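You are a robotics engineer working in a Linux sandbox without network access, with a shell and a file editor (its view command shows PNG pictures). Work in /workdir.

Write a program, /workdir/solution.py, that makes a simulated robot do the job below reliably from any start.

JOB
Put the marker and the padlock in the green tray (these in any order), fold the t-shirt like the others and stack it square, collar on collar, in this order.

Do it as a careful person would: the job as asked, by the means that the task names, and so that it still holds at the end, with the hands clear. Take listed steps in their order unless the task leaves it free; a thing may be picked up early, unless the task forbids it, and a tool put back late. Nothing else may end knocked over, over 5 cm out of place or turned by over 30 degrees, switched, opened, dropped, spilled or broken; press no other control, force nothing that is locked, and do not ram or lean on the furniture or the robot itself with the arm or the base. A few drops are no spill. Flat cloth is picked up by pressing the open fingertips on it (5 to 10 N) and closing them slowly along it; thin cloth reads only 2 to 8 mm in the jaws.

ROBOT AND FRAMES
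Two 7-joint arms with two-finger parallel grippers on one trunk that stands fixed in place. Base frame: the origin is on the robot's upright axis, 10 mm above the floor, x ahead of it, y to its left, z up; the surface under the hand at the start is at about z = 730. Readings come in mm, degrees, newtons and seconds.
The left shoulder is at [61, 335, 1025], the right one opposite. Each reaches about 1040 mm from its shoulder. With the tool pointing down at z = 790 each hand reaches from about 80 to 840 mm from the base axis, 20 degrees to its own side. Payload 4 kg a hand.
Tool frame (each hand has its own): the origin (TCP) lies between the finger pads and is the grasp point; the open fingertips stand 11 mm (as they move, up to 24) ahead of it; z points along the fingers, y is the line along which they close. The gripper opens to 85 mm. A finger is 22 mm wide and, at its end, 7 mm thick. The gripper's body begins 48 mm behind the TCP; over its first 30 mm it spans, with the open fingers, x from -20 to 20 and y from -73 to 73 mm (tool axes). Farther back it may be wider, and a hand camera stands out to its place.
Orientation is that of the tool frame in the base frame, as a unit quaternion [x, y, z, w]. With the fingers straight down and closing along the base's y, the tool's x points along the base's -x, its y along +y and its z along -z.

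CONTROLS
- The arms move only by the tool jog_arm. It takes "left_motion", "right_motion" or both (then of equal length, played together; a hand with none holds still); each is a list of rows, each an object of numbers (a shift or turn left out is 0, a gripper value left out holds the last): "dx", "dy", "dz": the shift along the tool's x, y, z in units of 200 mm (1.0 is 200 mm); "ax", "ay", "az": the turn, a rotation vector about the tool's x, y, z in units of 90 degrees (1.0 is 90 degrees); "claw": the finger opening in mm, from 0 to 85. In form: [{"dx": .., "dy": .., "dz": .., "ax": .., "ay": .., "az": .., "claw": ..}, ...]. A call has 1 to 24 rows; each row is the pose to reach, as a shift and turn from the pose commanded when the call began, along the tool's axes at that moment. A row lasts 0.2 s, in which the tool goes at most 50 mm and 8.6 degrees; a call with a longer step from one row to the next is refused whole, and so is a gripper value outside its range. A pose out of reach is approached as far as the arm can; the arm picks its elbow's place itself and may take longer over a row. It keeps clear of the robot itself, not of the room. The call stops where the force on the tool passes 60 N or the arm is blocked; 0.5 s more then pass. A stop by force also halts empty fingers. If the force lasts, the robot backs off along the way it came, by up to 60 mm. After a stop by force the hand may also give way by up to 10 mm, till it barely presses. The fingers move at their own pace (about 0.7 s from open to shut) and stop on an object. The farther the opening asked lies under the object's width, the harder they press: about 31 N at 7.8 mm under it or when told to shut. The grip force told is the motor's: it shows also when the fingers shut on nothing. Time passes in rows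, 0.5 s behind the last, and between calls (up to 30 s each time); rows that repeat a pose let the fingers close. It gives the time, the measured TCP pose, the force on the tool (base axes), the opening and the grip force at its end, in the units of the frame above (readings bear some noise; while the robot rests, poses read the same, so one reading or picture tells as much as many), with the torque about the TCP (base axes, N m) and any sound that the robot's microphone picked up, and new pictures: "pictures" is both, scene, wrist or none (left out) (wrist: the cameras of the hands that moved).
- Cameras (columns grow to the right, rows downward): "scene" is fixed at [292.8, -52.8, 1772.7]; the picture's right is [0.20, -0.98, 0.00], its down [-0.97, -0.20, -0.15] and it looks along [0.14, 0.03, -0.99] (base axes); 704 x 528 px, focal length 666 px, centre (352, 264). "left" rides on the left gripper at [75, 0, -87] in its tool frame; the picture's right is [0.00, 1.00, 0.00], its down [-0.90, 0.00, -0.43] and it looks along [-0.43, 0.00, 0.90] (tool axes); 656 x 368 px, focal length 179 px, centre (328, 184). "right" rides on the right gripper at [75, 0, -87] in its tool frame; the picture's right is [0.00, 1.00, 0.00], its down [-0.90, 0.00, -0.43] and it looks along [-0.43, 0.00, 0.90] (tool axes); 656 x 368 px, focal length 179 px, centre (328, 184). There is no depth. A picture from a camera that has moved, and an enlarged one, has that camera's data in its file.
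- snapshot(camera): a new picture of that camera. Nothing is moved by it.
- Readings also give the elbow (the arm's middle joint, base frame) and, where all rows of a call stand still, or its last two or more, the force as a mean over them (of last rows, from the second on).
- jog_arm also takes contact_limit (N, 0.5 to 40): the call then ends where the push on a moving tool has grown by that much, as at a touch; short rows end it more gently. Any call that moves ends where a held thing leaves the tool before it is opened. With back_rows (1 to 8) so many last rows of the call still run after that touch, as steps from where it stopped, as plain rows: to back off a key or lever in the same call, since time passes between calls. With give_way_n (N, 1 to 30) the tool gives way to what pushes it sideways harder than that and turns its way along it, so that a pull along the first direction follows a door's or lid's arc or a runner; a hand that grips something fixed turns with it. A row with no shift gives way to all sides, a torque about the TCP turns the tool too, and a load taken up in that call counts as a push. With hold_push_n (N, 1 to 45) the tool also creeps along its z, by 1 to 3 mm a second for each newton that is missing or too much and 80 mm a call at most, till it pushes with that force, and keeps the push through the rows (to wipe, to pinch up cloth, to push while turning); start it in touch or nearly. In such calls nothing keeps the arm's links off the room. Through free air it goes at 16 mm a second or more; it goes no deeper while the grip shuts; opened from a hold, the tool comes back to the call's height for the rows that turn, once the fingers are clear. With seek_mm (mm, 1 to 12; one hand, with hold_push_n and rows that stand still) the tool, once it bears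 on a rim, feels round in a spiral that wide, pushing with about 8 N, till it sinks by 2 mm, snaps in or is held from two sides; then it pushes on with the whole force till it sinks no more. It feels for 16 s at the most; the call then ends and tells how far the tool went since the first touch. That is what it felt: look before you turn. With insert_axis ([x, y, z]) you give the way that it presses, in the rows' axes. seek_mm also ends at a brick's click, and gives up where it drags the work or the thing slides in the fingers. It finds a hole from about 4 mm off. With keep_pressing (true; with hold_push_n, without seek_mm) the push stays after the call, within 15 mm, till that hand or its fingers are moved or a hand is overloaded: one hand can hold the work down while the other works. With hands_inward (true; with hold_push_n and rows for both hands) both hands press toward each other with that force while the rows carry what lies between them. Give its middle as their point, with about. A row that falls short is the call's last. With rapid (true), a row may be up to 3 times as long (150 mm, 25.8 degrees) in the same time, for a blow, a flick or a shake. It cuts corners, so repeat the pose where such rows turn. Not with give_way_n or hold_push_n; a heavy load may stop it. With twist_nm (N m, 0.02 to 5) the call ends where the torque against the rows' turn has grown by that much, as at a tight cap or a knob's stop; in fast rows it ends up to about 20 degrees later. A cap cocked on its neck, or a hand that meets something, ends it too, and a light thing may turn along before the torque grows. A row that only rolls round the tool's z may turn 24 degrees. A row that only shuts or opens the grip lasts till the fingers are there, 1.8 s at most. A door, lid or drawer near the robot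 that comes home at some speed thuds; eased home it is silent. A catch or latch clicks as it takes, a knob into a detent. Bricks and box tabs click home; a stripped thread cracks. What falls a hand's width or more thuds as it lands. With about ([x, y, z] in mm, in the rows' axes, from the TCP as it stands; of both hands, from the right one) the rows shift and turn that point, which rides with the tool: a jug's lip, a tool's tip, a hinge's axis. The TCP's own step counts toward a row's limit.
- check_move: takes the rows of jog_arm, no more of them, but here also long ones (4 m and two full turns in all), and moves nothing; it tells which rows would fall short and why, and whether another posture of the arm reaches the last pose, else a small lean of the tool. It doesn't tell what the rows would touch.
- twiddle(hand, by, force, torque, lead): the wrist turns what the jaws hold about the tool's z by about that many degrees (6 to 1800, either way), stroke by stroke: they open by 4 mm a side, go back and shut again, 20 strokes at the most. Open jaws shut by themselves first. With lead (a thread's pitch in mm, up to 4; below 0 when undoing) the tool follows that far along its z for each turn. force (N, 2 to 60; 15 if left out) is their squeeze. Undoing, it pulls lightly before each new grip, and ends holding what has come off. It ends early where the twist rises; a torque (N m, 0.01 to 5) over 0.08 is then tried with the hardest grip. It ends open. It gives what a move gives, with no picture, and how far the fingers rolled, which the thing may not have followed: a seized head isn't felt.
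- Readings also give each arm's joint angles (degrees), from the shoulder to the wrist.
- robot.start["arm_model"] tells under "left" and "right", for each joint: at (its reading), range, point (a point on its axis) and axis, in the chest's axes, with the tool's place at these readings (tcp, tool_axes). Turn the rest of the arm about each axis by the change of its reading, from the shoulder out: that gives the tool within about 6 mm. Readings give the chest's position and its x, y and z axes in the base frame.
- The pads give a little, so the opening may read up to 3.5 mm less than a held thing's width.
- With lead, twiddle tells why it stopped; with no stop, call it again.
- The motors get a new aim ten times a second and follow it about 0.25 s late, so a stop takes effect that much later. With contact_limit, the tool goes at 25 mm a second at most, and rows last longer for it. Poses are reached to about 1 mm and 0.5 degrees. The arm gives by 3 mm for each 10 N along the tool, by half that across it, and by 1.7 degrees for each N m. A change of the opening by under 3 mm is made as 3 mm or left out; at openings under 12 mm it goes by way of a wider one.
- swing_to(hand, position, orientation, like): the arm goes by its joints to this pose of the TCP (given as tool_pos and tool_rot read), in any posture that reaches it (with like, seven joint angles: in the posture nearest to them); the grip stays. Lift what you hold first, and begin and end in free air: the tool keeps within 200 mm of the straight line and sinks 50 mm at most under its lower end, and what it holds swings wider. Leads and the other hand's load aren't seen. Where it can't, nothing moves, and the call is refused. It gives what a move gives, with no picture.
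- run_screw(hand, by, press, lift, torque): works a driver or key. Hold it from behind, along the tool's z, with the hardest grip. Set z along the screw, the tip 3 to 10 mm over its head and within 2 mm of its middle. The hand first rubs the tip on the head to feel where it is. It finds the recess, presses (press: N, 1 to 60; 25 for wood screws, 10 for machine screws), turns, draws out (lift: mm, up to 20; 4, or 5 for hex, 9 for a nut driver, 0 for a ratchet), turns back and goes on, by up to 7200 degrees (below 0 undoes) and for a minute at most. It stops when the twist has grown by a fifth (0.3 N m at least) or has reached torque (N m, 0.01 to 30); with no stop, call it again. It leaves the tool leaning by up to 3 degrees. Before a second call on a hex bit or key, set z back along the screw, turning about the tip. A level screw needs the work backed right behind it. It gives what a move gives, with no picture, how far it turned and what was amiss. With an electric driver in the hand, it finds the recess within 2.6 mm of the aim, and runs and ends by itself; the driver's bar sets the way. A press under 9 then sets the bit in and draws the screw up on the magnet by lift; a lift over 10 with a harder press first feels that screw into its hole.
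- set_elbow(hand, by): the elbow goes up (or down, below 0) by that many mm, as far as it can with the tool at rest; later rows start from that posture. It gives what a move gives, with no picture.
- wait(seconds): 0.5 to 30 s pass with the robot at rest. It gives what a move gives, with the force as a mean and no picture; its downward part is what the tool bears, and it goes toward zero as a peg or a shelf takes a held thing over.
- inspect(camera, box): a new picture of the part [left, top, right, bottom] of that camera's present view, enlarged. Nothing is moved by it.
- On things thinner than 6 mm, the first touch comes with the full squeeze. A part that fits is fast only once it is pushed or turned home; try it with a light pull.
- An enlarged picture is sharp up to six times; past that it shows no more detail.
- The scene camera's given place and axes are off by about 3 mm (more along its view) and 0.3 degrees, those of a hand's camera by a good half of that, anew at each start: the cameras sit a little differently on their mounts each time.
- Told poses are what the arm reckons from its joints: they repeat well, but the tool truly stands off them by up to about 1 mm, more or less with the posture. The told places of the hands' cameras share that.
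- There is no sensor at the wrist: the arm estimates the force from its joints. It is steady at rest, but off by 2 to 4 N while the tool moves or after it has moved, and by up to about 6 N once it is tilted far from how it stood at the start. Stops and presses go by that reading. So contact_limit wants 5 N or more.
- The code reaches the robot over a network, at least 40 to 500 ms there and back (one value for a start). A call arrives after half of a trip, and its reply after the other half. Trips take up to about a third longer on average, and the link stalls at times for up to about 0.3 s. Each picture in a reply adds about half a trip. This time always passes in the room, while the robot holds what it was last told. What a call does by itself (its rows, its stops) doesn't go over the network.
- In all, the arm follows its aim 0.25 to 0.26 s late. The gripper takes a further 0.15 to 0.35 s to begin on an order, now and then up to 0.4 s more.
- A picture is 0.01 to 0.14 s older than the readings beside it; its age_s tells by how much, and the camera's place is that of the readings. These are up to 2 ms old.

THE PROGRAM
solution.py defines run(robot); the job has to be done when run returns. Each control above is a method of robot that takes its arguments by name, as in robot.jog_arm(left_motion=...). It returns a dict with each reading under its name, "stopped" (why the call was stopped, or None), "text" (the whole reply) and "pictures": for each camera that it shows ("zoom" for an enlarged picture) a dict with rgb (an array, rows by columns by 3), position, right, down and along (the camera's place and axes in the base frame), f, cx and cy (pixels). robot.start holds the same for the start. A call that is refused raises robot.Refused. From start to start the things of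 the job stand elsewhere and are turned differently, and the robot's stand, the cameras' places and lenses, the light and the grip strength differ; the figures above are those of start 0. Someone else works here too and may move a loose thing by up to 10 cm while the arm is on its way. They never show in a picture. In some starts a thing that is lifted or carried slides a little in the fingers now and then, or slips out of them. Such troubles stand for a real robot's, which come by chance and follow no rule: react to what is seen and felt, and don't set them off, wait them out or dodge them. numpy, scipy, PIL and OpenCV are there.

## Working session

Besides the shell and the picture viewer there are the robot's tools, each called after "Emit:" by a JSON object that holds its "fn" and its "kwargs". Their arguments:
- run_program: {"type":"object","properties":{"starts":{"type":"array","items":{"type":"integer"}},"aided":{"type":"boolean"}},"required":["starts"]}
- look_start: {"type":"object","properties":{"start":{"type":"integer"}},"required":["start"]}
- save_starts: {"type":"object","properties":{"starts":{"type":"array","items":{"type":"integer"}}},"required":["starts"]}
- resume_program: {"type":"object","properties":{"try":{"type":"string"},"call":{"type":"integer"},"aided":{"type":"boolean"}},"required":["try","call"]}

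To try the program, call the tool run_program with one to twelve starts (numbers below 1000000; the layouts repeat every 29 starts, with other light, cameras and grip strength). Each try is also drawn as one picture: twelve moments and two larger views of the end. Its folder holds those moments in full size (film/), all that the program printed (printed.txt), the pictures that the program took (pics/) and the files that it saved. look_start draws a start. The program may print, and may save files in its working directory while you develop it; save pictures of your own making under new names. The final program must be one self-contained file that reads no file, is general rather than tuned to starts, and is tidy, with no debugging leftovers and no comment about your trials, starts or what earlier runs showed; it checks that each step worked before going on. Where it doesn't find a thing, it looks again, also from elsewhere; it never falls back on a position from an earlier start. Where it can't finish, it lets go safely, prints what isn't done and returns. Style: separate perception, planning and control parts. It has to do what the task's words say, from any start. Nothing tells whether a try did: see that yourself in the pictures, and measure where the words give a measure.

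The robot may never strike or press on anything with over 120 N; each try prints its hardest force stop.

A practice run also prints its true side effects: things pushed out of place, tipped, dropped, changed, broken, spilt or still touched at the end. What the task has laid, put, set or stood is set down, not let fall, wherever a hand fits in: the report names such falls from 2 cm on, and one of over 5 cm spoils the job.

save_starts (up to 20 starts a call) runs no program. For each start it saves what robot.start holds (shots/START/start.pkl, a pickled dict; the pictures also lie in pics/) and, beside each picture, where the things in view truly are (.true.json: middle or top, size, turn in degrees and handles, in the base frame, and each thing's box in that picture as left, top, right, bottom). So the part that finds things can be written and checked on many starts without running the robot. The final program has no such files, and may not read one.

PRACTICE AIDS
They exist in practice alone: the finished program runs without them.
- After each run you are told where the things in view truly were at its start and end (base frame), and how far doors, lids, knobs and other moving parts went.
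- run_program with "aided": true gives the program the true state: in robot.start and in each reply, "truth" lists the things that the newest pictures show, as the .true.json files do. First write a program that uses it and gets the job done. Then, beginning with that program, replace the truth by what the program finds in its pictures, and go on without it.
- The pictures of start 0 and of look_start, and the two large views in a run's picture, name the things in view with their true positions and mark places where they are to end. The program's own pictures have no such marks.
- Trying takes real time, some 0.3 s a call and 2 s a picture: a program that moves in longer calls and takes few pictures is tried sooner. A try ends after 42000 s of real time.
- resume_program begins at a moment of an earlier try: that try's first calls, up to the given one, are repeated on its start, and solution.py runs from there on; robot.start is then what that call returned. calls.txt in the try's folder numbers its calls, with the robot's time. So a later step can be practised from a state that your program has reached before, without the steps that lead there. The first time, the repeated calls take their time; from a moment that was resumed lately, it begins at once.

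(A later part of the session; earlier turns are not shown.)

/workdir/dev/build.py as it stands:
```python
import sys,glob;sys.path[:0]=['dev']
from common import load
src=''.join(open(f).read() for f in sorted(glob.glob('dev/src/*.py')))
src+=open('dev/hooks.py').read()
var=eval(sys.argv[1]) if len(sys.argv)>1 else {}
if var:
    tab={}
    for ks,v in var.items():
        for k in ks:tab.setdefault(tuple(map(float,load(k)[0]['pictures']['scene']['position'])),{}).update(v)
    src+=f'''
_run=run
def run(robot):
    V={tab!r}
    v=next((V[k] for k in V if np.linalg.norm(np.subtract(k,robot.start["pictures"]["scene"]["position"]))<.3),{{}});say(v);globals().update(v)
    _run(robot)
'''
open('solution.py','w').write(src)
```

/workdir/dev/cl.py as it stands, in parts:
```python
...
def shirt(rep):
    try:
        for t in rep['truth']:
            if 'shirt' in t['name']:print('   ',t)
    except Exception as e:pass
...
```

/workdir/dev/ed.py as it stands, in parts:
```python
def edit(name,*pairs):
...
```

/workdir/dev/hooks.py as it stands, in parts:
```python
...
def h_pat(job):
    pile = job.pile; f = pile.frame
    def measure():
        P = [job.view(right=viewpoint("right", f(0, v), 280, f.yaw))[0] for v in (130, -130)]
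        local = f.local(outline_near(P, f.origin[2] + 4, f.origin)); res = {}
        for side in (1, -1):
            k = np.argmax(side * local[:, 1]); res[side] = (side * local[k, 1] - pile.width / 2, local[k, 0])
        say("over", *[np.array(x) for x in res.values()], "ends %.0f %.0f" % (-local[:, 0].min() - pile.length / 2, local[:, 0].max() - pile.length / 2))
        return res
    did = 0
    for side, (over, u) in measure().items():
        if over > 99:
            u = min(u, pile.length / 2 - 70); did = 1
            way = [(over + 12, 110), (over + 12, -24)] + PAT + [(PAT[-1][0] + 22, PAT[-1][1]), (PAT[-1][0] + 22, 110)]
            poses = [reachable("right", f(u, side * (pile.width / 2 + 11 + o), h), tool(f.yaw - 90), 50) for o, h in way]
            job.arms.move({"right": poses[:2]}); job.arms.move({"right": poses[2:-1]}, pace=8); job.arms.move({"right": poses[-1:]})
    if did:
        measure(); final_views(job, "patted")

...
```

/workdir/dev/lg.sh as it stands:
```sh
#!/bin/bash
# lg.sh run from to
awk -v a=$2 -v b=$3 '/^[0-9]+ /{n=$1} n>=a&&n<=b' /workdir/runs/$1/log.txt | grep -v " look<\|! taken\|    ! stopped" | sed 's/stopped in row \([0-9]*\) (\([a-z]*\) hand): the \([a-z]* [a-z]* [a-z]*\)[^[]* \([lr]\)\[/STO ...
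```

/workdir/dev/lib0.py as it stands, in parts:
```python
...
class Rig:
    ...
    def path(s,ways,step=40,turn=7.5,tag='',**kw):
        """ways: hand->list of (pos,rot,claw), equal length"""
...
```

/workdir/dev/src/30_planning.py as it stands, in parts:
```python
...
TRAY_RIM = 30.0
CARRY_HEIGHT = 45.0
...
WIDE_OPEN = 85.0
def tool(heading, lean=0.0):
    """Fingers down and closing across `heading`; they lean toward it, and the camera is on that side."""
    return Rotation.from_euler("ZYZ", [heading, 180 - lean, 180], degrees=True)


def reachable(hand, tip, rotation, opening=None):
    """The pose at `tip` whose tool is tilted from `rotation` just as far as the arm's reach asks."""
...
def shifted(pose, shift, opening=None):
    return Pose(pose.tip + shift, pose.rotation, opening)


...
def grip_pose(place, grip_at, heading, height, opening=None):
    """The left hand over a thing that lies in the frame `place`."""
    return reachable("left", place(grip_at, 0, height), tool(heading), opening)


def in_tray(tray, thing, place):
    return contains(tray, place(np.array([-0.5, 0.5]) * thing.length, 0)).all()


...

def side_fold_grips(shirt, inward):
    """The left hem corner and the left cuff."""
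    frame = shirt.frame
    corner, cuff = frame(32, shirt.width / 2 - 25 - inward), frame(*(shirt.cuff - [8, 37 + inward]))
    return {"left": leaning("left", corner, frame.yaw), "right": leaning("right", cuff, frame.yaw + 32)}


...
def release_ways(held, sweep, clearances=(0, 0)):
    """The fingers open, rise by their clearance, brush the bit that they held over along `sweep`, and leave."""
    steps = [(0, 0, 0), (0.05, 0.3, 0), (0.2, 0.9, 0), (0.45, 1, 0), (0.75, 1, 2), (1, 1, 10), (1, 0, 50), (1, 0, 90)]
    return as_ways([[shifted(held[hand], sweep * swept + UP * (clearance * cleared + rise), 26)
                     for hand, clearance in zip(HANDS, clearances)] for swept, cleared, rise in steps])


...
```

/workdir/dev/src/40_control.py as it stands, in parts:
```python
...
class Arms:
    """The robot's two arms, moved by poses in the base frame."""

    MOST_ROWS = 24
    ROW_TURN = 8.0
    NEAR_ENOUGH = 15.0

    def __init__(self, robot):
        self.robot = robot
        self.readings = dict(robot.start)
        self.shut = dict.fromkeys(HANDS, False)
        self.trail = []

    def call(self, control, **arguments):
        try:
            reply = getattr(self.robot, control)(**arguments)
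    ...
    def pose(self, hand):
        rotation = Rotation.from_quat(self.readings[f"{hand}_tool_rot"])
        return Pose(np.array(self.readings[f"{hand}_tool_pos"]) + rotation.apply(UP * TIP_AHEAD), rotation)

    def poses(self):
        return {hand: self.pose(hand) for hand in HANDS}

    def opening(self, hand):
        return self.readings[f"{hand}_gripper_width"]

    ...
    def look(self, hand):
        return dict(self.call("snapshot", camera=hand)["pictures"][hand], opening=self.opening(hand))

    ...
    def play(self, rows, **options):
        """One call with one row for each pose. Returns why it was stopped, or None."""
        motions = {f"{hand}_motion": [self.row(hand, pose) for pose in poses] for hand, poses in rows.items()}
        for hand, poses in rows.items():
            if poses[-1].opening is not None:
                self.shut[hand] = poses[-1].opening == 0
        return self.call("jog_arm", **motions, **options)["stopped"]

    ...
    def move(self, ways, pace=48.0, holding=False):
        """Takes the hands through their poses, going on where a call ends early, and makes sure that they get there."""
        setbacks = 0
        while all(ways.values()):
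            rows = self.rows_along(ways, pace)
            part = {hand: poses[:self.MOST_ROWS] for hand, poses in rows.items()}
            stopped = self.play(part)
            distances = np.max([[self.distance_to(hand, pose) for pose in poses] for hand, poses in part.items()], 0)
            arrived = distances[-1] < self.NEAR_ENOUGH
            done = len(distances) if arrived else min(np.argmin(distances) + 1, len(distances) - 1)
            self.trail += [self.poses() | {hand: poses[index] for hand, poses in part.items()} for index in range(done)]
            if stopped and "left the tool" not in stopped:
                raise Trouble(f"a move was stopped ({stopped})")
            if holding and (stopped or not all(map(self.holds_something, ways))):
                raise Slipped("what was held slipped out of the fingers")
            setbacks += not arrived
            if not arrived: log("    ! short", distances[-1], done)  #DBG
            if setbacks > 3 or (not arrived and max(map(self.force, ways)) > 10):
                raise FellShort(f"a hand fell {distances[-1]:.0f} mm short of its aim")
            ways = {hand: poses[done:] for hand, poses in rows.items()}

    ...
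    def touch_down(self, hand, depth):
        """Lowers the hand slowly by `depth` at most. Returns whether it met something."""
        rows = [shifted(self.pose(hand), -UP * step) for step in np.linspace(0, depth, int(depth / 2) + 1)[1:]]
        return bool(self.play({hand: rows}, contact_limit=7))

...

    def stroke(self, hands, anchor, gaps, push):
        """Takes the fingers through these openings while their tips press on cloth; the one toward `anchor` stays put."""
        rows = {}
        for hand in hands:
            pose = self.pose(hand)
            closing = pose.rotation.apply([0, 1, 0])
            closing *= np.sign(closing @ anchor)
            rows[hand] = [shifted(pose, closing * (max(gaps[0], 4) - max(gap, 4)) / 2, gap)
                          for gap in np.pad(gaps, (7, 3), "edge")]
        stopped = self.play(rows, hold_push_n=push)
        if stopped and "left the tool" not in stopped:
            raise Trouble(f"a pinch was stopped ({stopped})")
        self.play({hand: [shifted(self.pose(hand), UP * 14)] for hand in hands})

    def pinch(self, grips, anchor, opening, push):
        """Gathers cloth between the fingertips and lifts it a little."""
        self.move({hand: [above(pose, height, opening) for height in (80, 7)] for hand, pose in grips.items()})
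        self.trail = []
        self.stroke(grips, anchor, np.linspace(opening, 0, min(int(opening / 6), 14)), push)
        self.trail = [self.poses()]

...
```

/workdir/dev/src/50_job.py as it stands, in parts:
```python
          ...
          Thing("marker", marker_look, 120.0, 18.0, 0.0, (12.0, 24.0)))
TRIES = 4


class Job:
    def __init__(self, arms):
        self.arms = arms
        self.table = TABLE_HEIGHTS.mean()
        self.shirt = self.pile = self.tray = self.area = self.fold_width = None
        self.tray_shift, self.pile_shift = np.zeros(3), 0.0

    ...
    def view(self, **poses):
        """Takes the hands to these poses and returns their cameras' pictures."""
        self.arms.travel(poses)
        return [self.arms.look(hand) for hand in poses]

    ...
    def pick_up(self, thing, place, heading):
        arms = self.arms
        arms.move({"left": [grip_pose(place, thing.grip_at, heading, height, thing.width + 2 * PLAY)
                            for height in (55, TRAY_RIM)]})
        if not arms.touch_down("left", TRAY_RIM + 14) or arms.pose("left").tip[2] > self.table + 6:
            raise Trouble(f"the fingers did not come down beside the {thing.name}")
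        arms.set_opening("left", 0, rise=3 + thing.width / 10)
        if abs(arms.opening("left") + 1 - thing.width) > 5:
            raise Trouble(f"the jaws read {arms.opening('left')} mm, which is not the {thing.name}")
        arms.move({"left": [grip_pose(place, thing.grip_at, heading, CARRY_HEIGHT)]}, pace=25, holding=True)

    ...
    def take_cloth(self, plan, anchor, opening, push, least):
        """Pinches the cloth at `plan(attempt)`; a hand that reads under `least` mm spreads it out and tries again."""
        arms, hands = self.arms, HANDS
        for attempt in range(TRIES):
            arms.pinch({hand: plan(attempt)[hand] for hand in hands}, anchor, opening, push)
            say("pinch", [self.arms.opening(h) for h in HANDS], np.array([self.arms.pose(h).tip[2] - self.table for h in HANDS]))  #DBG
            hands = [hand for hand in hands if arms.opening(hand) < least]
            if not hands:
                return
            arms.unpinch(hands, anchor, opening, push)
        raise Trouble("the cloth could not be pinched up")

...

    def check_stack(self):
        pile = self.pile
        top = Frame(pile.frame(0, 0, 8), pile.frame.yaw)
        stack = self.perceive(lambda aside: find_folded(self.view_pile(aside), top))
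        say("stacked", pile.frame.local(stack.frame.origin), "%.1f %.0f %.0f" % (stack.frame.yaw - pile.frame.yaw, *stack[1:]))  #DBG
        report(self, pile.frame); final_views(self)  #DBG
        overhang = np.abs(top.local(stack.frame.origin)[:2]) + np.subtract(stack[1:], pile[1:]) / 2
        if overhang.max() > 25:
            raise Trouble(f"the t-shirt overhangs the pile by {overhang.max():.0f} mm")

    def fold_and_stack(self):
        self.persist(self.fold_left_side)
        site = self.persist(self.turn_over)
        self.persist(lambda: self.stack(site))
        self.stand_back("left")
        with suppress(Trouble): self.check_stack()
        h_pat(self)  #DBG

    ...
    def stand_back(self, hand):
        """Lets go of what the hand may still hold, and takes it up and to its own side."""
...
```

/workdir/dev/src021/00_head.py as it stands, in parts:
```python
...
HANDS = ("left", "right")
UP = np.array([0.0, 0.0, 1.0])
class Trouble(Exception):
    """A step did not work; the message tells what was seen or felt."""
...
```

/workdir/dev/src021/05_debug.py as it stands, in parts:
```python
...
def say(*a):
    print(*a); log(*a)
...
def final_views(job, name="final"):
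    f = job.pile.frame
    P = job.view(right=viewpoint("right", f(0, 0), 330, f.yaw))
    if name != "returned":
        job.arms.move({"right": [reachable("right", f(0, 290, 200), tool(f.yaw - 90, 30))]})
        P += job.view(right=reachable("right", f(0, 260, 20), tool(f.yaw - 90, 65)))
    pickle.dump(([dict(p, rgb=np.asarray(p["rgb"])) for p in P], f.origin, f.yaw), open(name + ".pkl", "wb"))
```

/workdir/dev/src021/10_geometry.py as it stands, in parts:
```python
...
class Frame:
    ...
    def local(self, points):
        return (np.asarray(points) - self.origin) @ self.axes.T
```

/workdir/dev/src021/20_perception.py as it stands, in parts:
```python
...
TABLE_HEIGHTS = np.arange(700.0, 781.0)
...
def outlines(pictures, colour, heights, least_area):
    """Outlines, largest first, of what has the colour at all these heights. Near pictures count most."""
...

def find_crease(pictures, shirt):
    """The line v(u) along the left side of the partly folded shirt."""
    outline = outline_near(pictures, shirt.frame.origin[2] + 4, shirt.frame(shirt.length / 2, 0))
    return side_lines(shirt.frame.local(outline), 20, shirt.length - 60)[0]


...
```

```bash
cd /workdir && cat dev/fin.py dev/hang.py dev/s2.py; for s in 31 41 53 36 46; do echo == $s; cat runs/024_start$s/printed.txt | tail -n +2; grep "TRUE\|^draw\|^slide" runs/024_start$s/log.txt | tail -6 | cut -c1-200; done; ls runs/024_start46 runs/024_start46/pics | tail -22 | tr '\n' ' '
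```

```text
import sys,glob,re,os;sys.path.insert(0,'dev')
from common import *
ims=[]
for run in sorted(sum([glob.glob(f'runs/{a}*') for a in sys.argv[1:]],[])):
    try:P,o,y=pickle.load(open(run+'/'+os.environ.get('N','final')+'.pkl','rb'))
    except: continue
    y=np.radians(y);u=np.array([np.cos(y),np.sin(y)]);v=np.array([-u[1],u[0]])
    im=ortho(P[0],o[2]+8,o,u,v,(-215,215),(-180,180),1,False)
    cv2.rectangle(im,(180-138,215-177),(180+138,215+177),(255,0,0),1);cv2.putText(im,run[5:],(4,14),0,.5,(255,0,0),1)
    if len(P)>1:
        H,U=np.meshgrid(np.arange(70,-50,-1.2),np.arange(216,-216,-1.2)[:360],indexing='ij')
        X=np.stack([o[0]+U*u[0]+125*v[0],o[1]+U*u[1]+125*v[1],o[2]+H],-1);a,b=project(P[1],X)
        im=np.vstack([im,cv2.remap(P[1]['rgb'],(a-.5).astype('f4'),(b-.5).astype('f4'),cv2.INTER_CUBIC)])
    ims.append(im)
n=4 if len(ims)!=9 and len(ims)!=10 else 5
while len(ims)%n and len(ims)>n:ims.append(ims[0]*0)
cv2.imwrite('out/o.png',np.vstack([np.hstack(ims[i:i+n]) for i in range(0,len(ims),n)])[...,::-1])
import cv2,numpy as np,sys,glob
rows=[]
for r in sys.argv[1:]:
    fs=sorted(glob.glob(f'runs/{r}/pics/*.png'));L=[i for i,f in enumerate(fs) if 'left' in f]
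    rows.append(np.hstack([cv2.imread(fs[k])[:270,138:518] for k in (L[-3]+1,L[-3],L[-2],L[-2]+1)]))
cv2.imwrite('out/m.png',np.vstack(rows))
import sys,glob,re,numpy as np
np.set_printoptions(precision=0,suppress=True,linewidth=200)
print('run yaw | crease | fold1 Lcuff top | flap hemR cuffR neck | strip hem, shoulder | hemL hemR cuffs neck top')
for run in sorted(sum([glob.glob(f'runs/{a}*') for a in sys.argv[1:]],[])):
    t=open(run+'/log.txt').read()
    L=re.findall(r'TRUE.*',t)
    if len(L)<3 or '\nstrip' not in t: continue
    P=[np.array([[float(x) for x in g.split()] for g in re.findall(r'\[([-\d\. ]+)\]',l)]) for l in L]
    top=[float(re.findall(r'top ([\d.]+)',l)[0]) for l in L]
    yaw=float(re.findall(r'\nshirt \[.*?\] ([-\d.]+)',t)[0])
    cr=re.findall(r'want (\d+) crease (\d+) (\d+)',t)[0]
    fl=float(re.findall(r'flap edge ([-\d.]+)',t)[0])
    s=list(map(int,re.findall(r'\nstrip \d+ x \d+ hem (\S+) (\S+) shoulder (\S+) (\S+)',t)[0]))
    print('%-12s %4.0f |'%(run[5:],yaw),*cr,'| %4.0f %3.0f | %4.0f %4.0f %4.0f %3.0f |'%(P[0][2,1],top[0],fl,P[1][0,1],P[1][3,1],P[1][4,1]),'%4d w%d %4d w%d |'%(s[0],s[0]-s[1],s[2],s[2]-s[3]),'%4.0f %4.0f %4.0f %4.0f n%4.0f %3.0f'%(*P[2][:5,1],top[2]), '| hang', P[4][4] if len(P)>4 else '', 'end',P[-1][4][:2])
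== 31
pinch [3.6, 3.6] [10. 12.]
want 137 crease 133 139
pinch [4.0, 3.2] [12. 17.]
flap edge 43.9
strip 689 x 274 hem -1 -283 shoulder -3 -268
pinch [8.5, 7.5] [11.  9.]
stacked [ 6. -2.  8.] -0.2 357 282
over [ 5. 24.] [ 11. 133.] ends 5 10
   TRUE [-345.   47.   -4.] [-345.  -62.   -4.] [194.  51.   0.] [197. -81.  -4.] neck [327.  -7.  -4.] top 18.5 {'lies_open': 0.54}
slide 220.0
draw 20.0
   TRUE [161. 398.  42.] [136. 306.  53.] [177. 372. 155.] [148. 333. 134.] neck [205. 323.  43.] top 386.5 {'lies_open': 0.07}
   TRUE [230.  50.  44.] [200. -20.  39.] [231.  37. 150.] [197.  22. 140.] neck [278.  15.  50.] top 386.5 {'lies_open': 0.07}
   TRUE [143.  59.   6.] [131. -46.  15.] [82. 18. 26.] [63. 19.  5.] neck [168. -11.  -0.] top 37.5 {'lies_open': 0.28}
== 41
pinch [4.0, 3.2] [ 9. 10.]
want 137 crease 139 131
pinch [3.6, 3.6] [ 9. 16.]
flap edge 54.6
strip 686 x 266 hem -3 -271 shoulder 4 -261
pinch [7.9, 7.9] [7. 9.]
stacked [ 6. -0.  8.] 0.0 363 273
over [ 4. 80.] [ 11. 125.] ends 10 13
   TRUE [-344.   28.   -6.] [-339.  -46.   -6.] [200.  47.  -4.] [205. -86.  -8.] neck [328.  -5.  -6.] top 16.5 {'lies_open': 0.52}
slide 175.0
draw 40.0
   TRUE [168. 335.  52.] [176. 279.  49.] [197. 353. 149.] [160. 309. 133.] neck [228. 319.  42.] top 388.5 {'lies_open': 0.07}
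   TRUE [223.  15.  54.] [215. -29.  34.] [269.  37. 141.] [207.   1. 135.] neck [308.  21.  51.] top 386.5 {'lies_open': 0.07}
   TRUE [119.  25.   4.] [154. -55.   3.] [86.  3. 17.] [66.  2.  0.] neck [172.  -0.  -3.] top 34.5 {'lies_open': 0.27}
== 53
pinch [4.0, 4.4] [11. 21.]
want 136 crease 134 129
pinch [4.4, 4.4] [13. 16.]
flap edge 50.3
strip 689 x 262 hem -2 -271 shoulder -2 -258
pinch [7.3, 7.7] [ 9. 11.]
stacked [ 4. -0.  8.] -0.2 365 266
over [ 3. 99.] [ 10. 125.] ends 10 11
   TRUE [-345.   25.   -6.] [-344.  -57.   -6.] [199.  58.  -2.] [198. -99.  -6.] neck [329.  -0.  -6.] top 17.5 {'lies_open': 0.52}
slide 120.0
draw 40.0
   TRUE [173. 366.  36.] [184. 266.  50.] [203. 364. 162.] [162. 317. 130.] neck [218. 316.  42.] top 387.5 {'lies_open': 0.07}
   TRUE [239.  31.  34.] [222. -33.  38.] [259.  37. 154.] [191.   5. 134.] neck [286.  -3.  48.] top 384.5 {'lies_open': 0.07}
   TRUE [151.  45.   0.] [152. -62.   4.] [68. 33. 24.] [61. -2. 12.] neck [168.  -7.   0.] top 37.5 {'lies_open': 0.26}
== 36
pinch [4.1, 4.4] [11. 16.]
want 137 crease 139 134
pinch [3.7, 3.1] [13. 25.]
flap edge 39.9
strip 694 x 269 hem -9 -276 shoulder -5 -276
pinch [6.8, 6.8] [13.  7.]
stacked [6. 4. 8.] 1.5 366 284
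over [20. 82.] [ 7. 48.] ends 9 10
   TRUE [-339.   19.   -6.] [-335.  -53.   -6.] [194.  55.  -4.] [212. -84.  -8.] neck [329.  -8.  -6.] top 14.5 {'lies_open': 0.52}
slide 65.0
draw 40.0
   TRUE [127. 353.  58.] [128. 266.  50.] [163. 356. 152.] [172. 288. 114.] neck [187. 305.  42.] top 390.5 {'lies_open': 0.07}
   TRUE [193.  23.  60.] [227. -41.  36.] [244.  23. 136.] [263. -16. 112.] neck [290.  22.  44.] top 387.5 {'lies_open': 0.07}
   TRUE [129.  49.  -0.] [116. -54.  20.] [81. 26. 14.] [ 95. -34.  20.] neck [171.  -3.  -2.] top 34.5 {'lies_open': 0.28}
== 46
Trying again: what was held slipped out of the fingers.
pinch [3.5, 3.5] [13. 11.]
want 136 crease 142 130
pinch [4.3, 3.2] [14. 13.]
flap edge 47.8
strip 691 x 262 hem -11 -273 shoulder -8 -269
pinch [8.1, 8.1] [ 9. 10.]
stacked [0. 6. 8.] 3.3 366 275
over [24. 92.] [  9. 123.] ends 29 8
   TRUE [-340.    6.   -4.] [-336.  -72.   -4.] [200.  55.  -1.] [203. -94.  -4.] neck [329.   2.  -4.] top 17.5 {'lies_open': 0.51}
slide 115.0
draw 40.0
   TRUE [159. 343.  54.] [178. 271.  54.] [199. 373. 148.] [179. 286. 114.] neck [204. 322.  40.] top 387.5 {'lies_open': 0.07}
   TRUE [220.  22.  54.] [226. -23.  42.] [279.  40. 144.] [217. -17. 110.] neck [293.   8.  42.] top 386.5 {'lies_open': 0.07}
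   TRUE [112.  25.  -2.] [141. -27.   2.] [73. 39. 24.] [ 91. -19.   6.] neck [170.  12.  -4.] top 34.5 {'lies_open': 0.27}
090_right.json 090_right.png 096_left.json 096_left.png 097_right.json 097_right.png 100_left.json 100_left.png 101_right.json 101_right.png 107_right.json 107_right.png 109_right.json 109_right.png 111_right.json 111_right.png 120_right.json 120_right.png 122_right.json 122_right.png 132_right.json 132_right.png 
```

```bash
cd /workdir && ls runs/024_start46; dev/lg.sh 024_start46 102 135 170; python - <<'E'
import cv2,numpy as np
r='runs/024_start46/pics/'
c=lambda f:cv2.resize(cv2.imread(r+f)[:270,138:518],None,fx=1.2,fy=1.2)
cv2.imwrite('out/m.png',np.vstack([np.hstack([c(f) for f in ('096_left.png','097_right.png','100_left.png')]),np.hstack([c(f) for f in ('101_right.png','107_right.png','111_right.png')])]))
E
```

```text
calls.txt
film
film.png
log.txt
pics
printed.txt
returned.pkl
solution.py
states.txt
102 move<slide_pile<tidy_up 4 t=206.4 r[ 417 -407 884] F[ 2 -1 -0] w64.4 q[-17 18 -5 114 2 48 -80]
103 move<travel<stand_back<tidy_up 12 t=209.3 r[ 370 -400 1080] F[-0 0 1] w85.3 q[-26 1 -14 95 0 84 13]
104 move<travel<view<final_views<tidy_up 4 t=211.5 r[ 381 -575 1122] F[ 1 -1 0] w85.3 q[-39 13 -2 74 1 94 37]
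```

View /workdir/out/m.png

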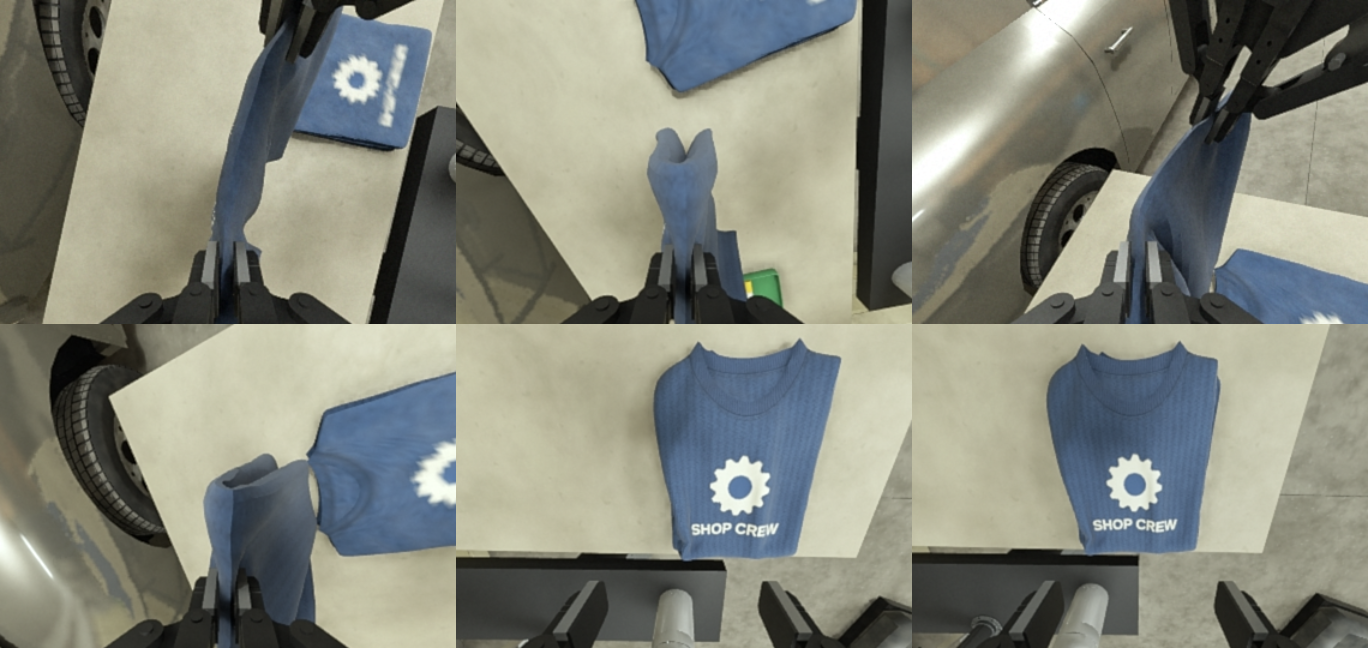

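```bash
cd /workdir && cp -r dev/src dev/src024 && cat dev/rs.py && python - <<'E'
import sys;sys.path.insert(0,'dev')
from ed import edit
edit('40_control.py',
('    def stroke(self','    def pinch(self','''    def stroke(self, hands, anchor, gaps, push):
        """Takes the fingers through these openings while their tips press on cloth; the one toward `anchor` stays put."""
        for settling in (7, 4, 4, 4, 4):
            rows = {hand: stroke_poses(self.pose(hand), anchor, np.pad(gaps, (settling, 3), "edge")) for hand in hands}
            stopped = self.play(rows, hold_push_n=push)
            if not stopped:
                break
            if self.LOST_HOLD not in stopped:
                raise Trouble(f"a pinch was stopped ({stopped})")
            gaps = gaps[np.argmin(np.abs(gaps - np.mean([self.opening(hand) for hand in hands]))):]
        self.play({hand: [shifted(self.pose(hand), UP * 14)] for hand in hands})

'''),
('    NEAR_ENOUGH = 15.0\n','    NEAR_ENOUGH = 15.0\n    LOST_HOLD = "left the tool"\n'),
('            if stopped and "left the tool" not in stopped:','            if stopped and self.LOST_HOLD not in stopped:'))
edit('30_planning.py',
('def side_fold_grips(','''def stroke_poses(pose, anchor, gaps):
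    """The hand with each of these openings, shifted so that its finger toward `anchor`, if any, stays put."""
    closing = pose.rotation.apply([0, 1, 0])
    closing *= np.sign(closing @ anchor)
    return [shifted(pose, closing * (max(gaps[0], 4) - max(gap, 4)) / 2, gap) for gap in gaps]


def side_fold_grips('''),
('def in_tray(','''def touched_height(pose, opening):
    """The height of what the open fingertips of an upright hand rest on; they draw back as they open."""
    return pose.tip[2] + np.interp(opening, [0, 42, 64, WIDE_OPEN], [0, 2, 6, 13])


def in_tray('''))
edit('20_perception.py',
('def find_crease(','''def cloth_lies_at(pictures, point):
    return any(cv2.pointPolygonTest(outline[:, :2].astype(np.float32), tuple(point[:2]), False) > 0
               for outline in outlines(pictures, blueness, [point[2]], 20000))


def find_crease('''))
edit('50_job.py',
('        if not arms.touch_down("left", TRAY_RIM + 14) or arms.pose("left").tip[2] > self.table + 6:\n',
 '        touched = arms.touch_down("left", TRAY_RIM + 18)\n        height = touched_height(arms.pose("left"), arms.opening("left"))\n        if not touched or height > self.table + 9:\n'),
('        arms.move({"left": [grip_pose(place, thing.grip_at, heading, CARRY_HEIGHT)]}, pace=25',
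 '        self.felt_heights.append(height)\n        self.table = min(self.felt_heights)\n        arms.move({"left": [grip_pose(place, thing.grip_at, heading, CARRY_HEIGHT)]}, pace=25'),
('        self.table = TABLE_HEIGHTS.mean()\n','        self.table, self.felt_heights = TABLE_HEIGHTS.mean(), []\n'),
('if arms.opening(hand) < least]','if not least <= arms.opening(hand) <= THICKEST_CLOTH]'),
('TRIES = 4\n','TRIES = 4\nTHICKEST_CLOTH = 20.0\n'),
('    def check_stack(self):\n','    def check_stack(self, site=None):\n'),
('        overhang = np.abs(','''        if site and cloth_lies_at([self.arms.look("left")], site(self.shirt.length / 2, -self.fold_width / 2)):
            raise Trouble("the t-shirt still lies beside the pile")
        overhang = np.abs('''),
('        with suppress(Trouble): self.check_stack()\n','        try: self.check_stack(site)\n        except Trouble as t: say("CHECK", t)\n'))
E
dev/lg.sh 024_start46 78 100 200; cat runs/024_start46/states.txt | cut -c1-60
```

```text
# rs.py RUN "dict(...)" [line]
import sys,subprocess
run=sys.argv[1];L=open(f'runs/{run}/states.txt').read().strip().split('\n')[int(sys.argv[3]) if len(sys.argv)>3 else -1]
subprocess.run([sys.executable,'dev/build.py'])
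n,_,st=L.split(' ',2)
v=dict(HOOK='h_stack');v.update(eval(sys.argv[2]))
open('solution.py','a').write(f'\nRESUME={st!r}\nglobals().update({v!r});say({v!r})\n');print('call',n)
 TRUE [220 22 54] [226 -23 42] [279 40 144] [217 -17 110] neck [293 8 42] top 386.5 {'lies_open': 0.07}
80 move<lay_down<stack<<lambda><persist<fol 20 t=165.9 l[ 261 -392 810] F[ 1 -1 0] w7.5 q[ 60 59 -27 59 20 45 9] r[ 265 -527 808] F[ 1 -0 1] w8.1 q[-80 28 5 142 -67 39 60]
81 move<lay_down<stack<<lambda><persist<fol 8 t=168.7 l[ 221 -393 900] F[ 0 -0 -0] w25.5 q[ 63 52 -27 56 19 54 6] r[ 224 -527 898] F[ 3 -1 1] w26.1 q[-81 11 14 136 -42 56 38]
82 move<travel<stand_back<fold_and_stack 12 t=172.4 l[ 370 119 1081] F[ 1 -1 -0] w85.3 q[ 30 8 -6 87 1 85 -35]
83 move<travel<view<view_pile<<lambda><perc 12 t=176.1 r[ 378 -351 1103] F[ 0 -1 -1] w85.3 q[-35 1 -31 91 1 88 4]
85 move<travel<view<view_pile<<lambda><perc 4 t=178.4 r[ 381 -510 1103] F[ 2 -1 1] w85.3 q[-46 8 -20 83 3 89 27]
stacked [0 6 8] 3.3 366 275
 TRUE [112 25 -2] [141 -27 2] [73 39 24] [ 91 -19 6] neck [170 12 -4] top 34.5 {'lies_open': 0.27}
87 move<travel<view<final_views<check_stack 2 t=180.3 r[ 379 -463 1122] F[ 2 -2 0] w85.3 q[-42 5 -22 83 2 92 21]
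89 move<final_views<check_stack<fold_and_st 12 t=184.1 r[ 406 -171 991] F[ 0 -0 -0] w85.3 q[ 35 27 -13 86 26 91 -143]
90 move<travel<view<final_views<check_stack 5 t=185.0 r[ 406 -175 965] F[ 2 -0 1] w85.3 q[ 37 31 -12 88 29 90 -146]
 ! short 154.4925980311324 1
91 move<travel<view<final_views<check_stack 5 t=185.8 r[ 406 -175 965] F[ 1 -0 1] w85.3 q[ 37 31 -12 88 29 90 -146]
 ! short 154.66143173866 1
92 move<travel<view<final_views<check_stack 5 t=186.6 r[ 406 -175 965] F[ 2 -0 1] w85.3 q[ 37 31 -12 88 29 90 -146]
 ! short 154.7600850295219 1
93 move<travel<view<final_views<check_stack 5 t=187.3 r[ 406 -175 965] F[ 1 -0 1] w85.3 q[ 37 31 -12 88 29 90 -146]
 ! short 154.67543990209228 1
94 move<travel<view<measure<h_pat<fold_and_ 12 t=190.9 r[ 379 -330 1073] F[ 1 -1 -1] w85.3 q[-8 1 -7 96 0 83 1]
96 move<travel<view<measure<h_pat<fold_and_ 6 t=193.6 r[ 382 -590 1073] F[ 1 -0 1] w85.3 q[-31 14 11 81 -2 85 42]
over [24 92] [ 9 123] ends 29 8
98 move<travel<stand_back<tidy_up 1 t=195.3 l[ 370 120 1080] F[ 0 -0 0] w85.3 q[ 29 9 -6 86 1 85 -35]
99 move<travel<stand_back<tidy_up 4 t=197.5 r[ 369 -402 1080] F[ 1 -0 0] w85.3 q[-13 0 0 95 -0 84 14]
100 move<slide_pile<tidy_up 15 t=201.8 r[ 415 -280 754] F[ 1 -1 0] w64.4 q[ 7 34 -1 122 1 24 -99]
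39 fold_left_side dict(table=748.5,shirt=Shirt(Frame([255.1,
48 turn_over dict(table=748.5,shirt=Shirt(Frame([256.9, -128
58 stack dict(table=748.5,shirt=Shirt(Frame([256.9, -128.0, 
73 stack dict(table=748.5,shirt=Shirt(Frame([256.9, -128.0, 
```

```bash
cd /workdir && cat >> dev/hooks.py <<'E'
def h_rel2(job):
    arms = job.arms; arms.shut = dict.fromkeys(HANDS, True); held = arms.poses(); f = job.pile.frame
    say([f.local(held[h].tip) for h in HANDS], [held[h].rotation.apply(UP) @ f.axes.T * 100 for h in HANDS])
    right = release_ways(held, -40 * f.ahead)["right"]
    left = [shifted(held["left"], -f.ahead * s[0] + UP * s[1], s[2]) for s in REL]
    arms.look("left")
    for a, b in ((0, 3), (3, 5), (5, 6), (6, 8)) if STEP else ((0, 8),):
        arms.move({"left": left[a:b], "right": right[a:b]}); arms.look("left")
    job.stand_back("left")
    with suppress(Trouble): job.check_stack()
    h_pat(job)
STEP = False
E
python - <<'E'
import sys;sys.path.insert(0,'dev')
from ed import edit
edit('05_debug.py',('    if name != "returned":\n','    pickle.dump(','''    if name != "returned":
        with suppress(Trouble):
            job.arms.move({"right": [reachable("right", f(0, 290, 200), tool(f.yaw - 90, 30))]})
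            P += job.view(right=reachable("right", f(0, 260, 20), tool(f.yaw - 90, 65)))
'''))
E
python dev/rs.py 024_start46 "dict(HOOK='h_rel2',STEP=True,REL=[(0,0,26),(2,3,26),(8,10,26),(18,11,26),(30,13,26),(40,21,26),(40,50,26),(40,90,26)])"; sed -n 78,82p runs/024_start46/calls.txt | cut -c1-150
```

```text
call 73
78 160.7 s snapshot
79 160.8 s snapshot
80 165.9 s jog_arm
81 168.7 s jog_arm
82 172.4 s jog_arm
```

Emit:
{"fn": "resume_program", "kwargs": {"try": "024_start46", "call": 80, "aided": true}}

```text
start 46: the program ran to its end; ended at 215 s after 35 calls; force stops 0; side effects: none; picture: runs/025_start46/film.png
truly, at the start (base frame, mm): marker middle [327.0, 240.0, 757.0], turned 13.0 degrees; finds top [493.0, 263.0, 752.0], turned -91.0 degrees; padlock middle [359.0, 375.0, 756.0], turned -24.0 degrees; blue t-shirt middle [625.0, -128.0, 750.0], its own corners (two of the hem, then the upper outer ends) [[255.0, -374.0, 749.0], [260.0, 124.0, 749.0], [810.0, 232.0, 749.0], [803.0, -492.0, 749.0]], the middle of its top edge [938.0, -131.0, 749.0], 100% lying open; green tray middle [493.0, 263.0, 763.0], turned -91.0 degrees
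truly, at the end (base frame, mm): marker middle [522.0, 256.0, 761.0], turned -94.0 degrees; finds top [493.0, 268.0, 752.0], turned -91.0 degrees; padlock middle [486.0, 320.0, 760.0], turned 18.0 degrees; blue t-shirt middle [403.0, -574.0, 801.0], its own corners (two of the hem, then the upper outer ends) [[522.0, -558.0, 791.0], [551.0, -610.0, 794.0], [483.0, -544.0, 817.0], [502.0, -602.0, 798.0]], the middle of its top edge [580.0, -571.0, 788.0], 27% lying open; folded blue t-shirt middle [416.0, -578.0, 777.0], turned -90.0 degrees; folded blue t-shirt middle [433.0, -584.0, 757.0], turned -92.0 degrees; green tray middle [493.0, 268.0, 763.0], turned -91.0 degrees
{'HOOK': 'h_rel2', 'STEP': True, 'REL': [(0, 0, 26), (2, 3, 26), (8, 10, 26), (18, 11, 26), (30, 13, 26), (40, 21, 26), (40, 50, 26), (40, 90, 26)]}
[array([-148.,   71.,   18.]), array([-146.,  -65.,   15.])] [array([ -2., -38., -93.]), array([ 53.,  16., -83.])]
stacked [-1.  7.  8.] 3.1 370 276
over [24. 86.] [  9. 133.] ends 27 8
```

```bash
cd /workdir && cat > dev/rel.py <<'E'
import cv2,numpy as np,sys,glob
rows=[]
for r in sys.argv[1:]:
    fs=sorted(glob.glob(f'runs/{r}/pics/*left.png'))[-5:]
    rows.append(np.hstack([cv2.resize(cv2.imread(f)[90:300,248:408],None,fx=1.8,fy=1.8,interpolation=cv2.INTER_CUBIC) for f in fs]))
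cv2.imwrite('out/m.png',cv2.convertScaleAbs(np.vstack(rows),alpha=1.5))
E
python dev/rel.py 025_start46; ls runs/025_start46/pics/*.png | tr '\n' ' '
```

```text
runs/025_start46/pics/104_left.png runs/025_start46/pics/106_left.png runs/025_start46/pics/109_left.png runs/025_start46/pics/111_left.png runs/025_start46/pics/113_left.png runs/025_start46/pics/117_right.png runs/025_start46/pics/119_right.png runs/025_start46/pics/121_right.png runs/025_start46/pics/129_right.png runs/025_start46/pics/131_right.png runs/025_start46/pics/134_right.png runs/025_start46/pics/143_right.png 
```

View /workdir/out/m.png

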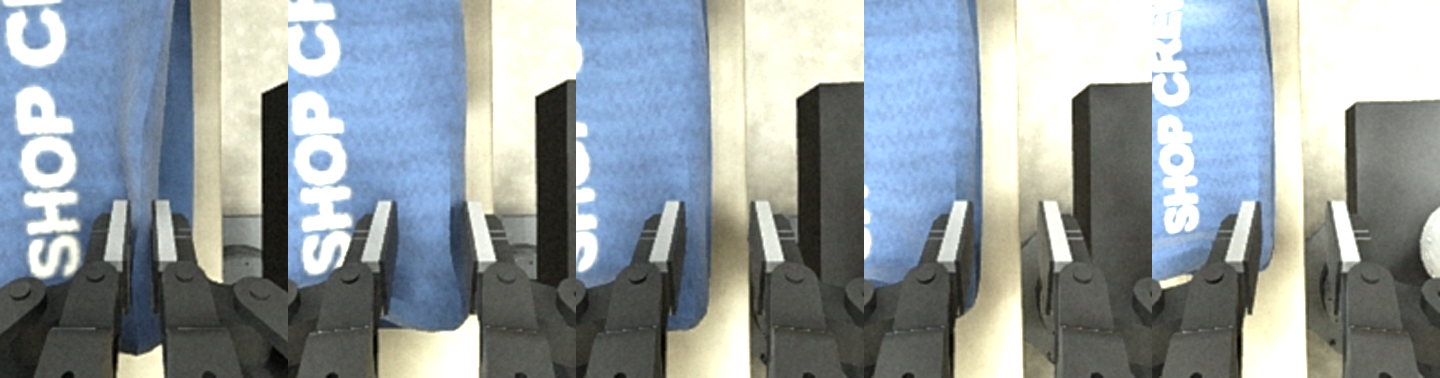

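```bash
cd /workdir && python dev/rs.py 024_start46 "dict(HOOK='h_rel2',STEP=True,REL=[(0,0,26),(1,4,26),(4,12,26),(12,19,26),(26,22,26),(40,26,26),(40,50,26),(40,90,26)])"; grep -n "move<lay_down<stack" runs/024_start{70,60,36}/log.txt runs/021_start{2,12}/log.txt | cut -c1-70
```

```text
call 73
runs/024_start70/log.txt:135:82 move<lay_down<stack<<lambda><persist<f
runs/024_start70/log.txt:136:83 move<lay_down<stack<<lambda><persist<f
runs/024_start60/log.txt:149:90 move<lay_down<stack<<lambda><persist<f
runs/024_start60/log.txt:150:91 move<lay_down<stack<<lambda><persist<f
runs/024_start36/log.txt:136:83 move<lay_down<stack<<lambda><persist<f
runs/024_start36/log.txt:137:84 move<lay_down<stack<<lambda><persist<f
runs/021_start2/log.txt:155:95 move<lay_down<stack<<lambda><persist<fo
runs/021_start2/log.txt:156:96 move<lay_down<stack<<lambda><persist<fo
runs/021_start12/log.txt:133:82 move<lay_down<stack<<lambda><persist<f
runs/021_start12/log.txt:134:83 move<lay_down<stack<<lambda><persist<f
```

Emit:
{"fn": "resume_program", "kwargs": {"try": "024_start46", "call": 80, "aided": true}}

```text
start 46: the program ran to its end; ended at 217 s after 35 calls; force stops 0; side effects: none; picture: runs/026_start46/film.png
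truly, at the start (base frame, mm): marker middle [327.0, 240.0, 757.0], turned 13.0 degrees; finds top [493.0, 263.0, 752.0], turned -91.0 degrees; padlock middle [359.0, 375.0, 756.0], turned -24.0 degrees; blue t-shirt middle [625.0, -128.0, 750.0], its own corners (two of the hem, then the upper outer ends) [[255.0, -374.0, 749.0], [260.0, 124.0, 749.0], [810.0, 232.0, 749.0], [803.0, -492.0, 749.0]], the middle of its top edge [938.0, -131.0, 749.0], 100% lying open; green tray middle [493.0, 263.0, 763.0], turned -91.0 degrees
truly, at the end (base frame, mm): marker middle [522.0, 256.0, 761.0], turned -94.0 degrees; finds top [493.0, 268.0, 752.0], turned -91.0 degrees; padlock middle [486.0, 320.0, 760.0], turned 18.0 degrees; blue t-shirt middle [404.0, -574.0, 801.0], its own corners (two of the hem, then the upper outer ends) [[523.0, -558.0, 791.0], [552.0, -610.0, 794.0], [485.0, -544.0, 817.0], [503.0, -602.0, 798.0]], the middle of its top edge [581.0, -572.0, 788.0], 27% lying open; folded blue t-shirt middle [417.0, -578.0, 777.0], turned -90.0 degrees; folded blue t-shirt middle [434.0, -584.0, 757.0], turned -92.0 degrees; green tray middle [493.0, 268.0, 763.0], turned -91.0 degrees
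{'HOOK': 'h_rel2', 'STEP': True, 'REL': [(0, 0, 26), (1, 4, 26), (4, 12, 26), (12, 19, 26), (26, 22, 26), (40, 26, 26), (40, 50, 26), (40, 90, 26)]}
[array([-148.,   71.,   18.]), array([-146.,  -65.,   15.])] [array([ -2., -38., -93.]), array([ 53.,  16., -83.])]
stacked [0. 7. 8.] 3.2 366 275
over [22. 72.] [  9. 133.] ends 27 8
```

```bash
cd /workdir && python dev/fin.py 025 026 && python dev/rel.py 026_start46 && python -c "
import cv2,numpy as np
a=cv2.imread('out/o.png');b=cv2.imread('out/m.png');a=np.pad(a,((0,0),(0,b.shape[1]-a.shape[1]),(0,0)));cv2.imwrite('out/m.png',np.vstack([a,b]))"
```

```text
(no output)
```

View /workdir/out/m.png

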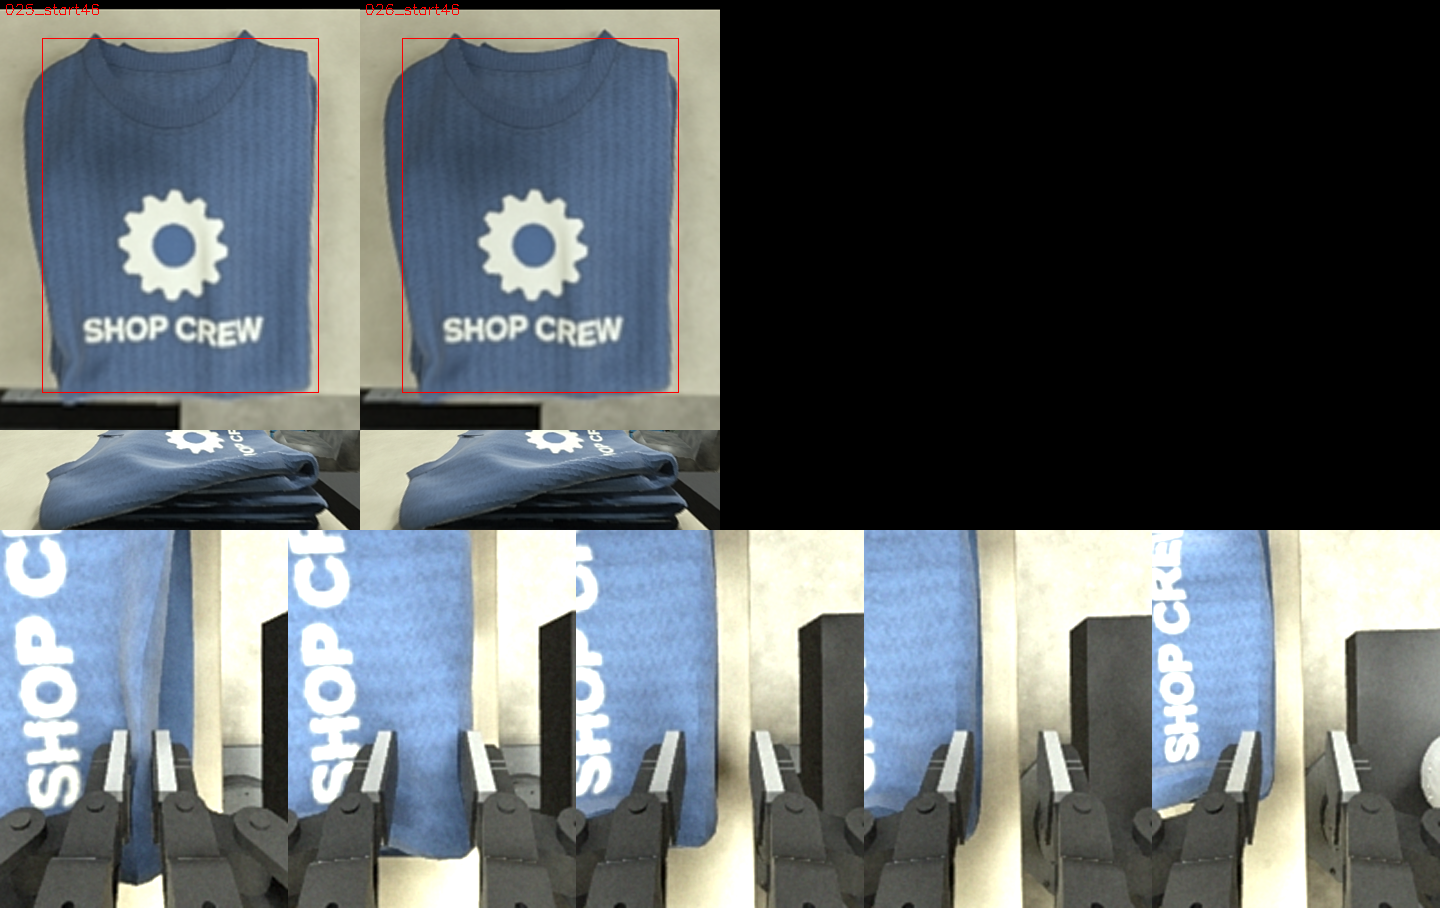

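```bash
cd /workdir && sed -i 's/if over > 99:/if over > PAT_OVER:/' dev/hooks.py && echo 'PAT_OVER = 99' >> dev/hooks.py && ls runs/*/patted.pkl; python dev/rs.py 024_start46 "dict(HOOK='h_rel2',PAT_OVER=14,REL=[(0,0,26),(1,4,26),(4,12,26),(12,19,26),(26,22,26),(40,26,26),(40,50,26),(40,90,26)])"; grep -h "^over" $(ls runs/*/patted.pkl | sed 's/patted.pkl/printed.txt/') 
```

```text
runs/016_start21/patted.pkl
runs/016_start23/patted.pkl
call 73
over [   5. -118.] [ 15. 122.] ends 11 10
over [   5. -118.] [ 12. 132.] ends 9 10
over [ 15. 131.] [  6. 142.] ends 8 14
over [ 11. 115.] [  6. 140.] ends 7 12
```

Emit:
{"fn": "resume_program", "kwargs": {"try": "024_start46", "call": 80, "aided": true}}

```text
start 46: the program ran to its end; ended at 243 s after 46 calls; force stops 0; side effects: none; picture: runs/027_start46/film.png
truly, at the start (base frame, mm): marker middle [327.0, 240.0, 757.0], turned 13.0 degrees; finds top [493.0, 263.0, 752.0], turned -91.0 degrees; padlock middle [359.0, 375.0, 756.0], turned -24.0 degrees; blue t-shirt middle [625.0, -128.0, 750.0], its own corners (two of the hem, then the upper outer ends) [[255.0, -374.0, 749.0], [260.0, 124.0, 749.0], [810.0, 232.0, 749.0], [803.0, -492.0, 749.0]], the middle of its top edge [938.0, -131.0, 749.0], 100% lying open; green tray middle [493.0, 263.0, 763.0], turned -91.0 degrees
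truly, at the end (base frame, mm): marker middle [522.0, 256.0, 761.0], turned -94.0 degrees; finds top [493.0, 268.0, 752.0], turned -91.0 degrees; padlock middle [486.0, 320.0, 760.0], turned 18.0 degrees; blue t-shirt middle [405.0, -574.0, 801.0], its own corners (two of the hem, then the upper outer ends) [[524.0, -557.0, 791.0], [554.0, -610.0, 794.0], [486.0, -543.0, 817.0], [504.0, -602.0, 798.0]], the middle of its top edge [582.0, -571.0, 788.0], 27% lying open; folded blue t-shirt middle [419.0, -578.0, 777.0], turned -90.0 degrees; folded blue t-shirt middle [435.0, -581.0, 757.0], turned -92.0 degrees; green tray middle [493.0, 268.0, 763.0], turned -91.0 degrees
{'HOOK': 'h_rel2', 'PAT_OVER': 14, 'REL': [(0, 0, 26), (1, 4, 26), (4, 12, 26), (12, 19, 26), (26, 22, 26), (40, 26, 26), (40, 50, 26), (40, 90, 26)]}
[array([-148.,   71.,   18.]), array([-146.,  -65.,   15.])] [array([ -2., -38., -93.]), array([ 53.,  16., -83.])]
stacked [1. 7. 8.] 3.1 364 275
over [22. 68.] [  9. 131.] ends 29 8
over [ 14. 106.] [ 13. 131.] ends 27 6
```

```bash
cd /workdir && python dev/fin.py 027 && cp out/o.png out/a.png && N=patted python dev/fin.py 027 && python -c "
import cv2,numpy as np
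cv2.imwrite('out/m.png',np.hstack([cv2.imread('out/a.png'),cv2.imread('out/o.png')]))"
```

```text
(no output)
```

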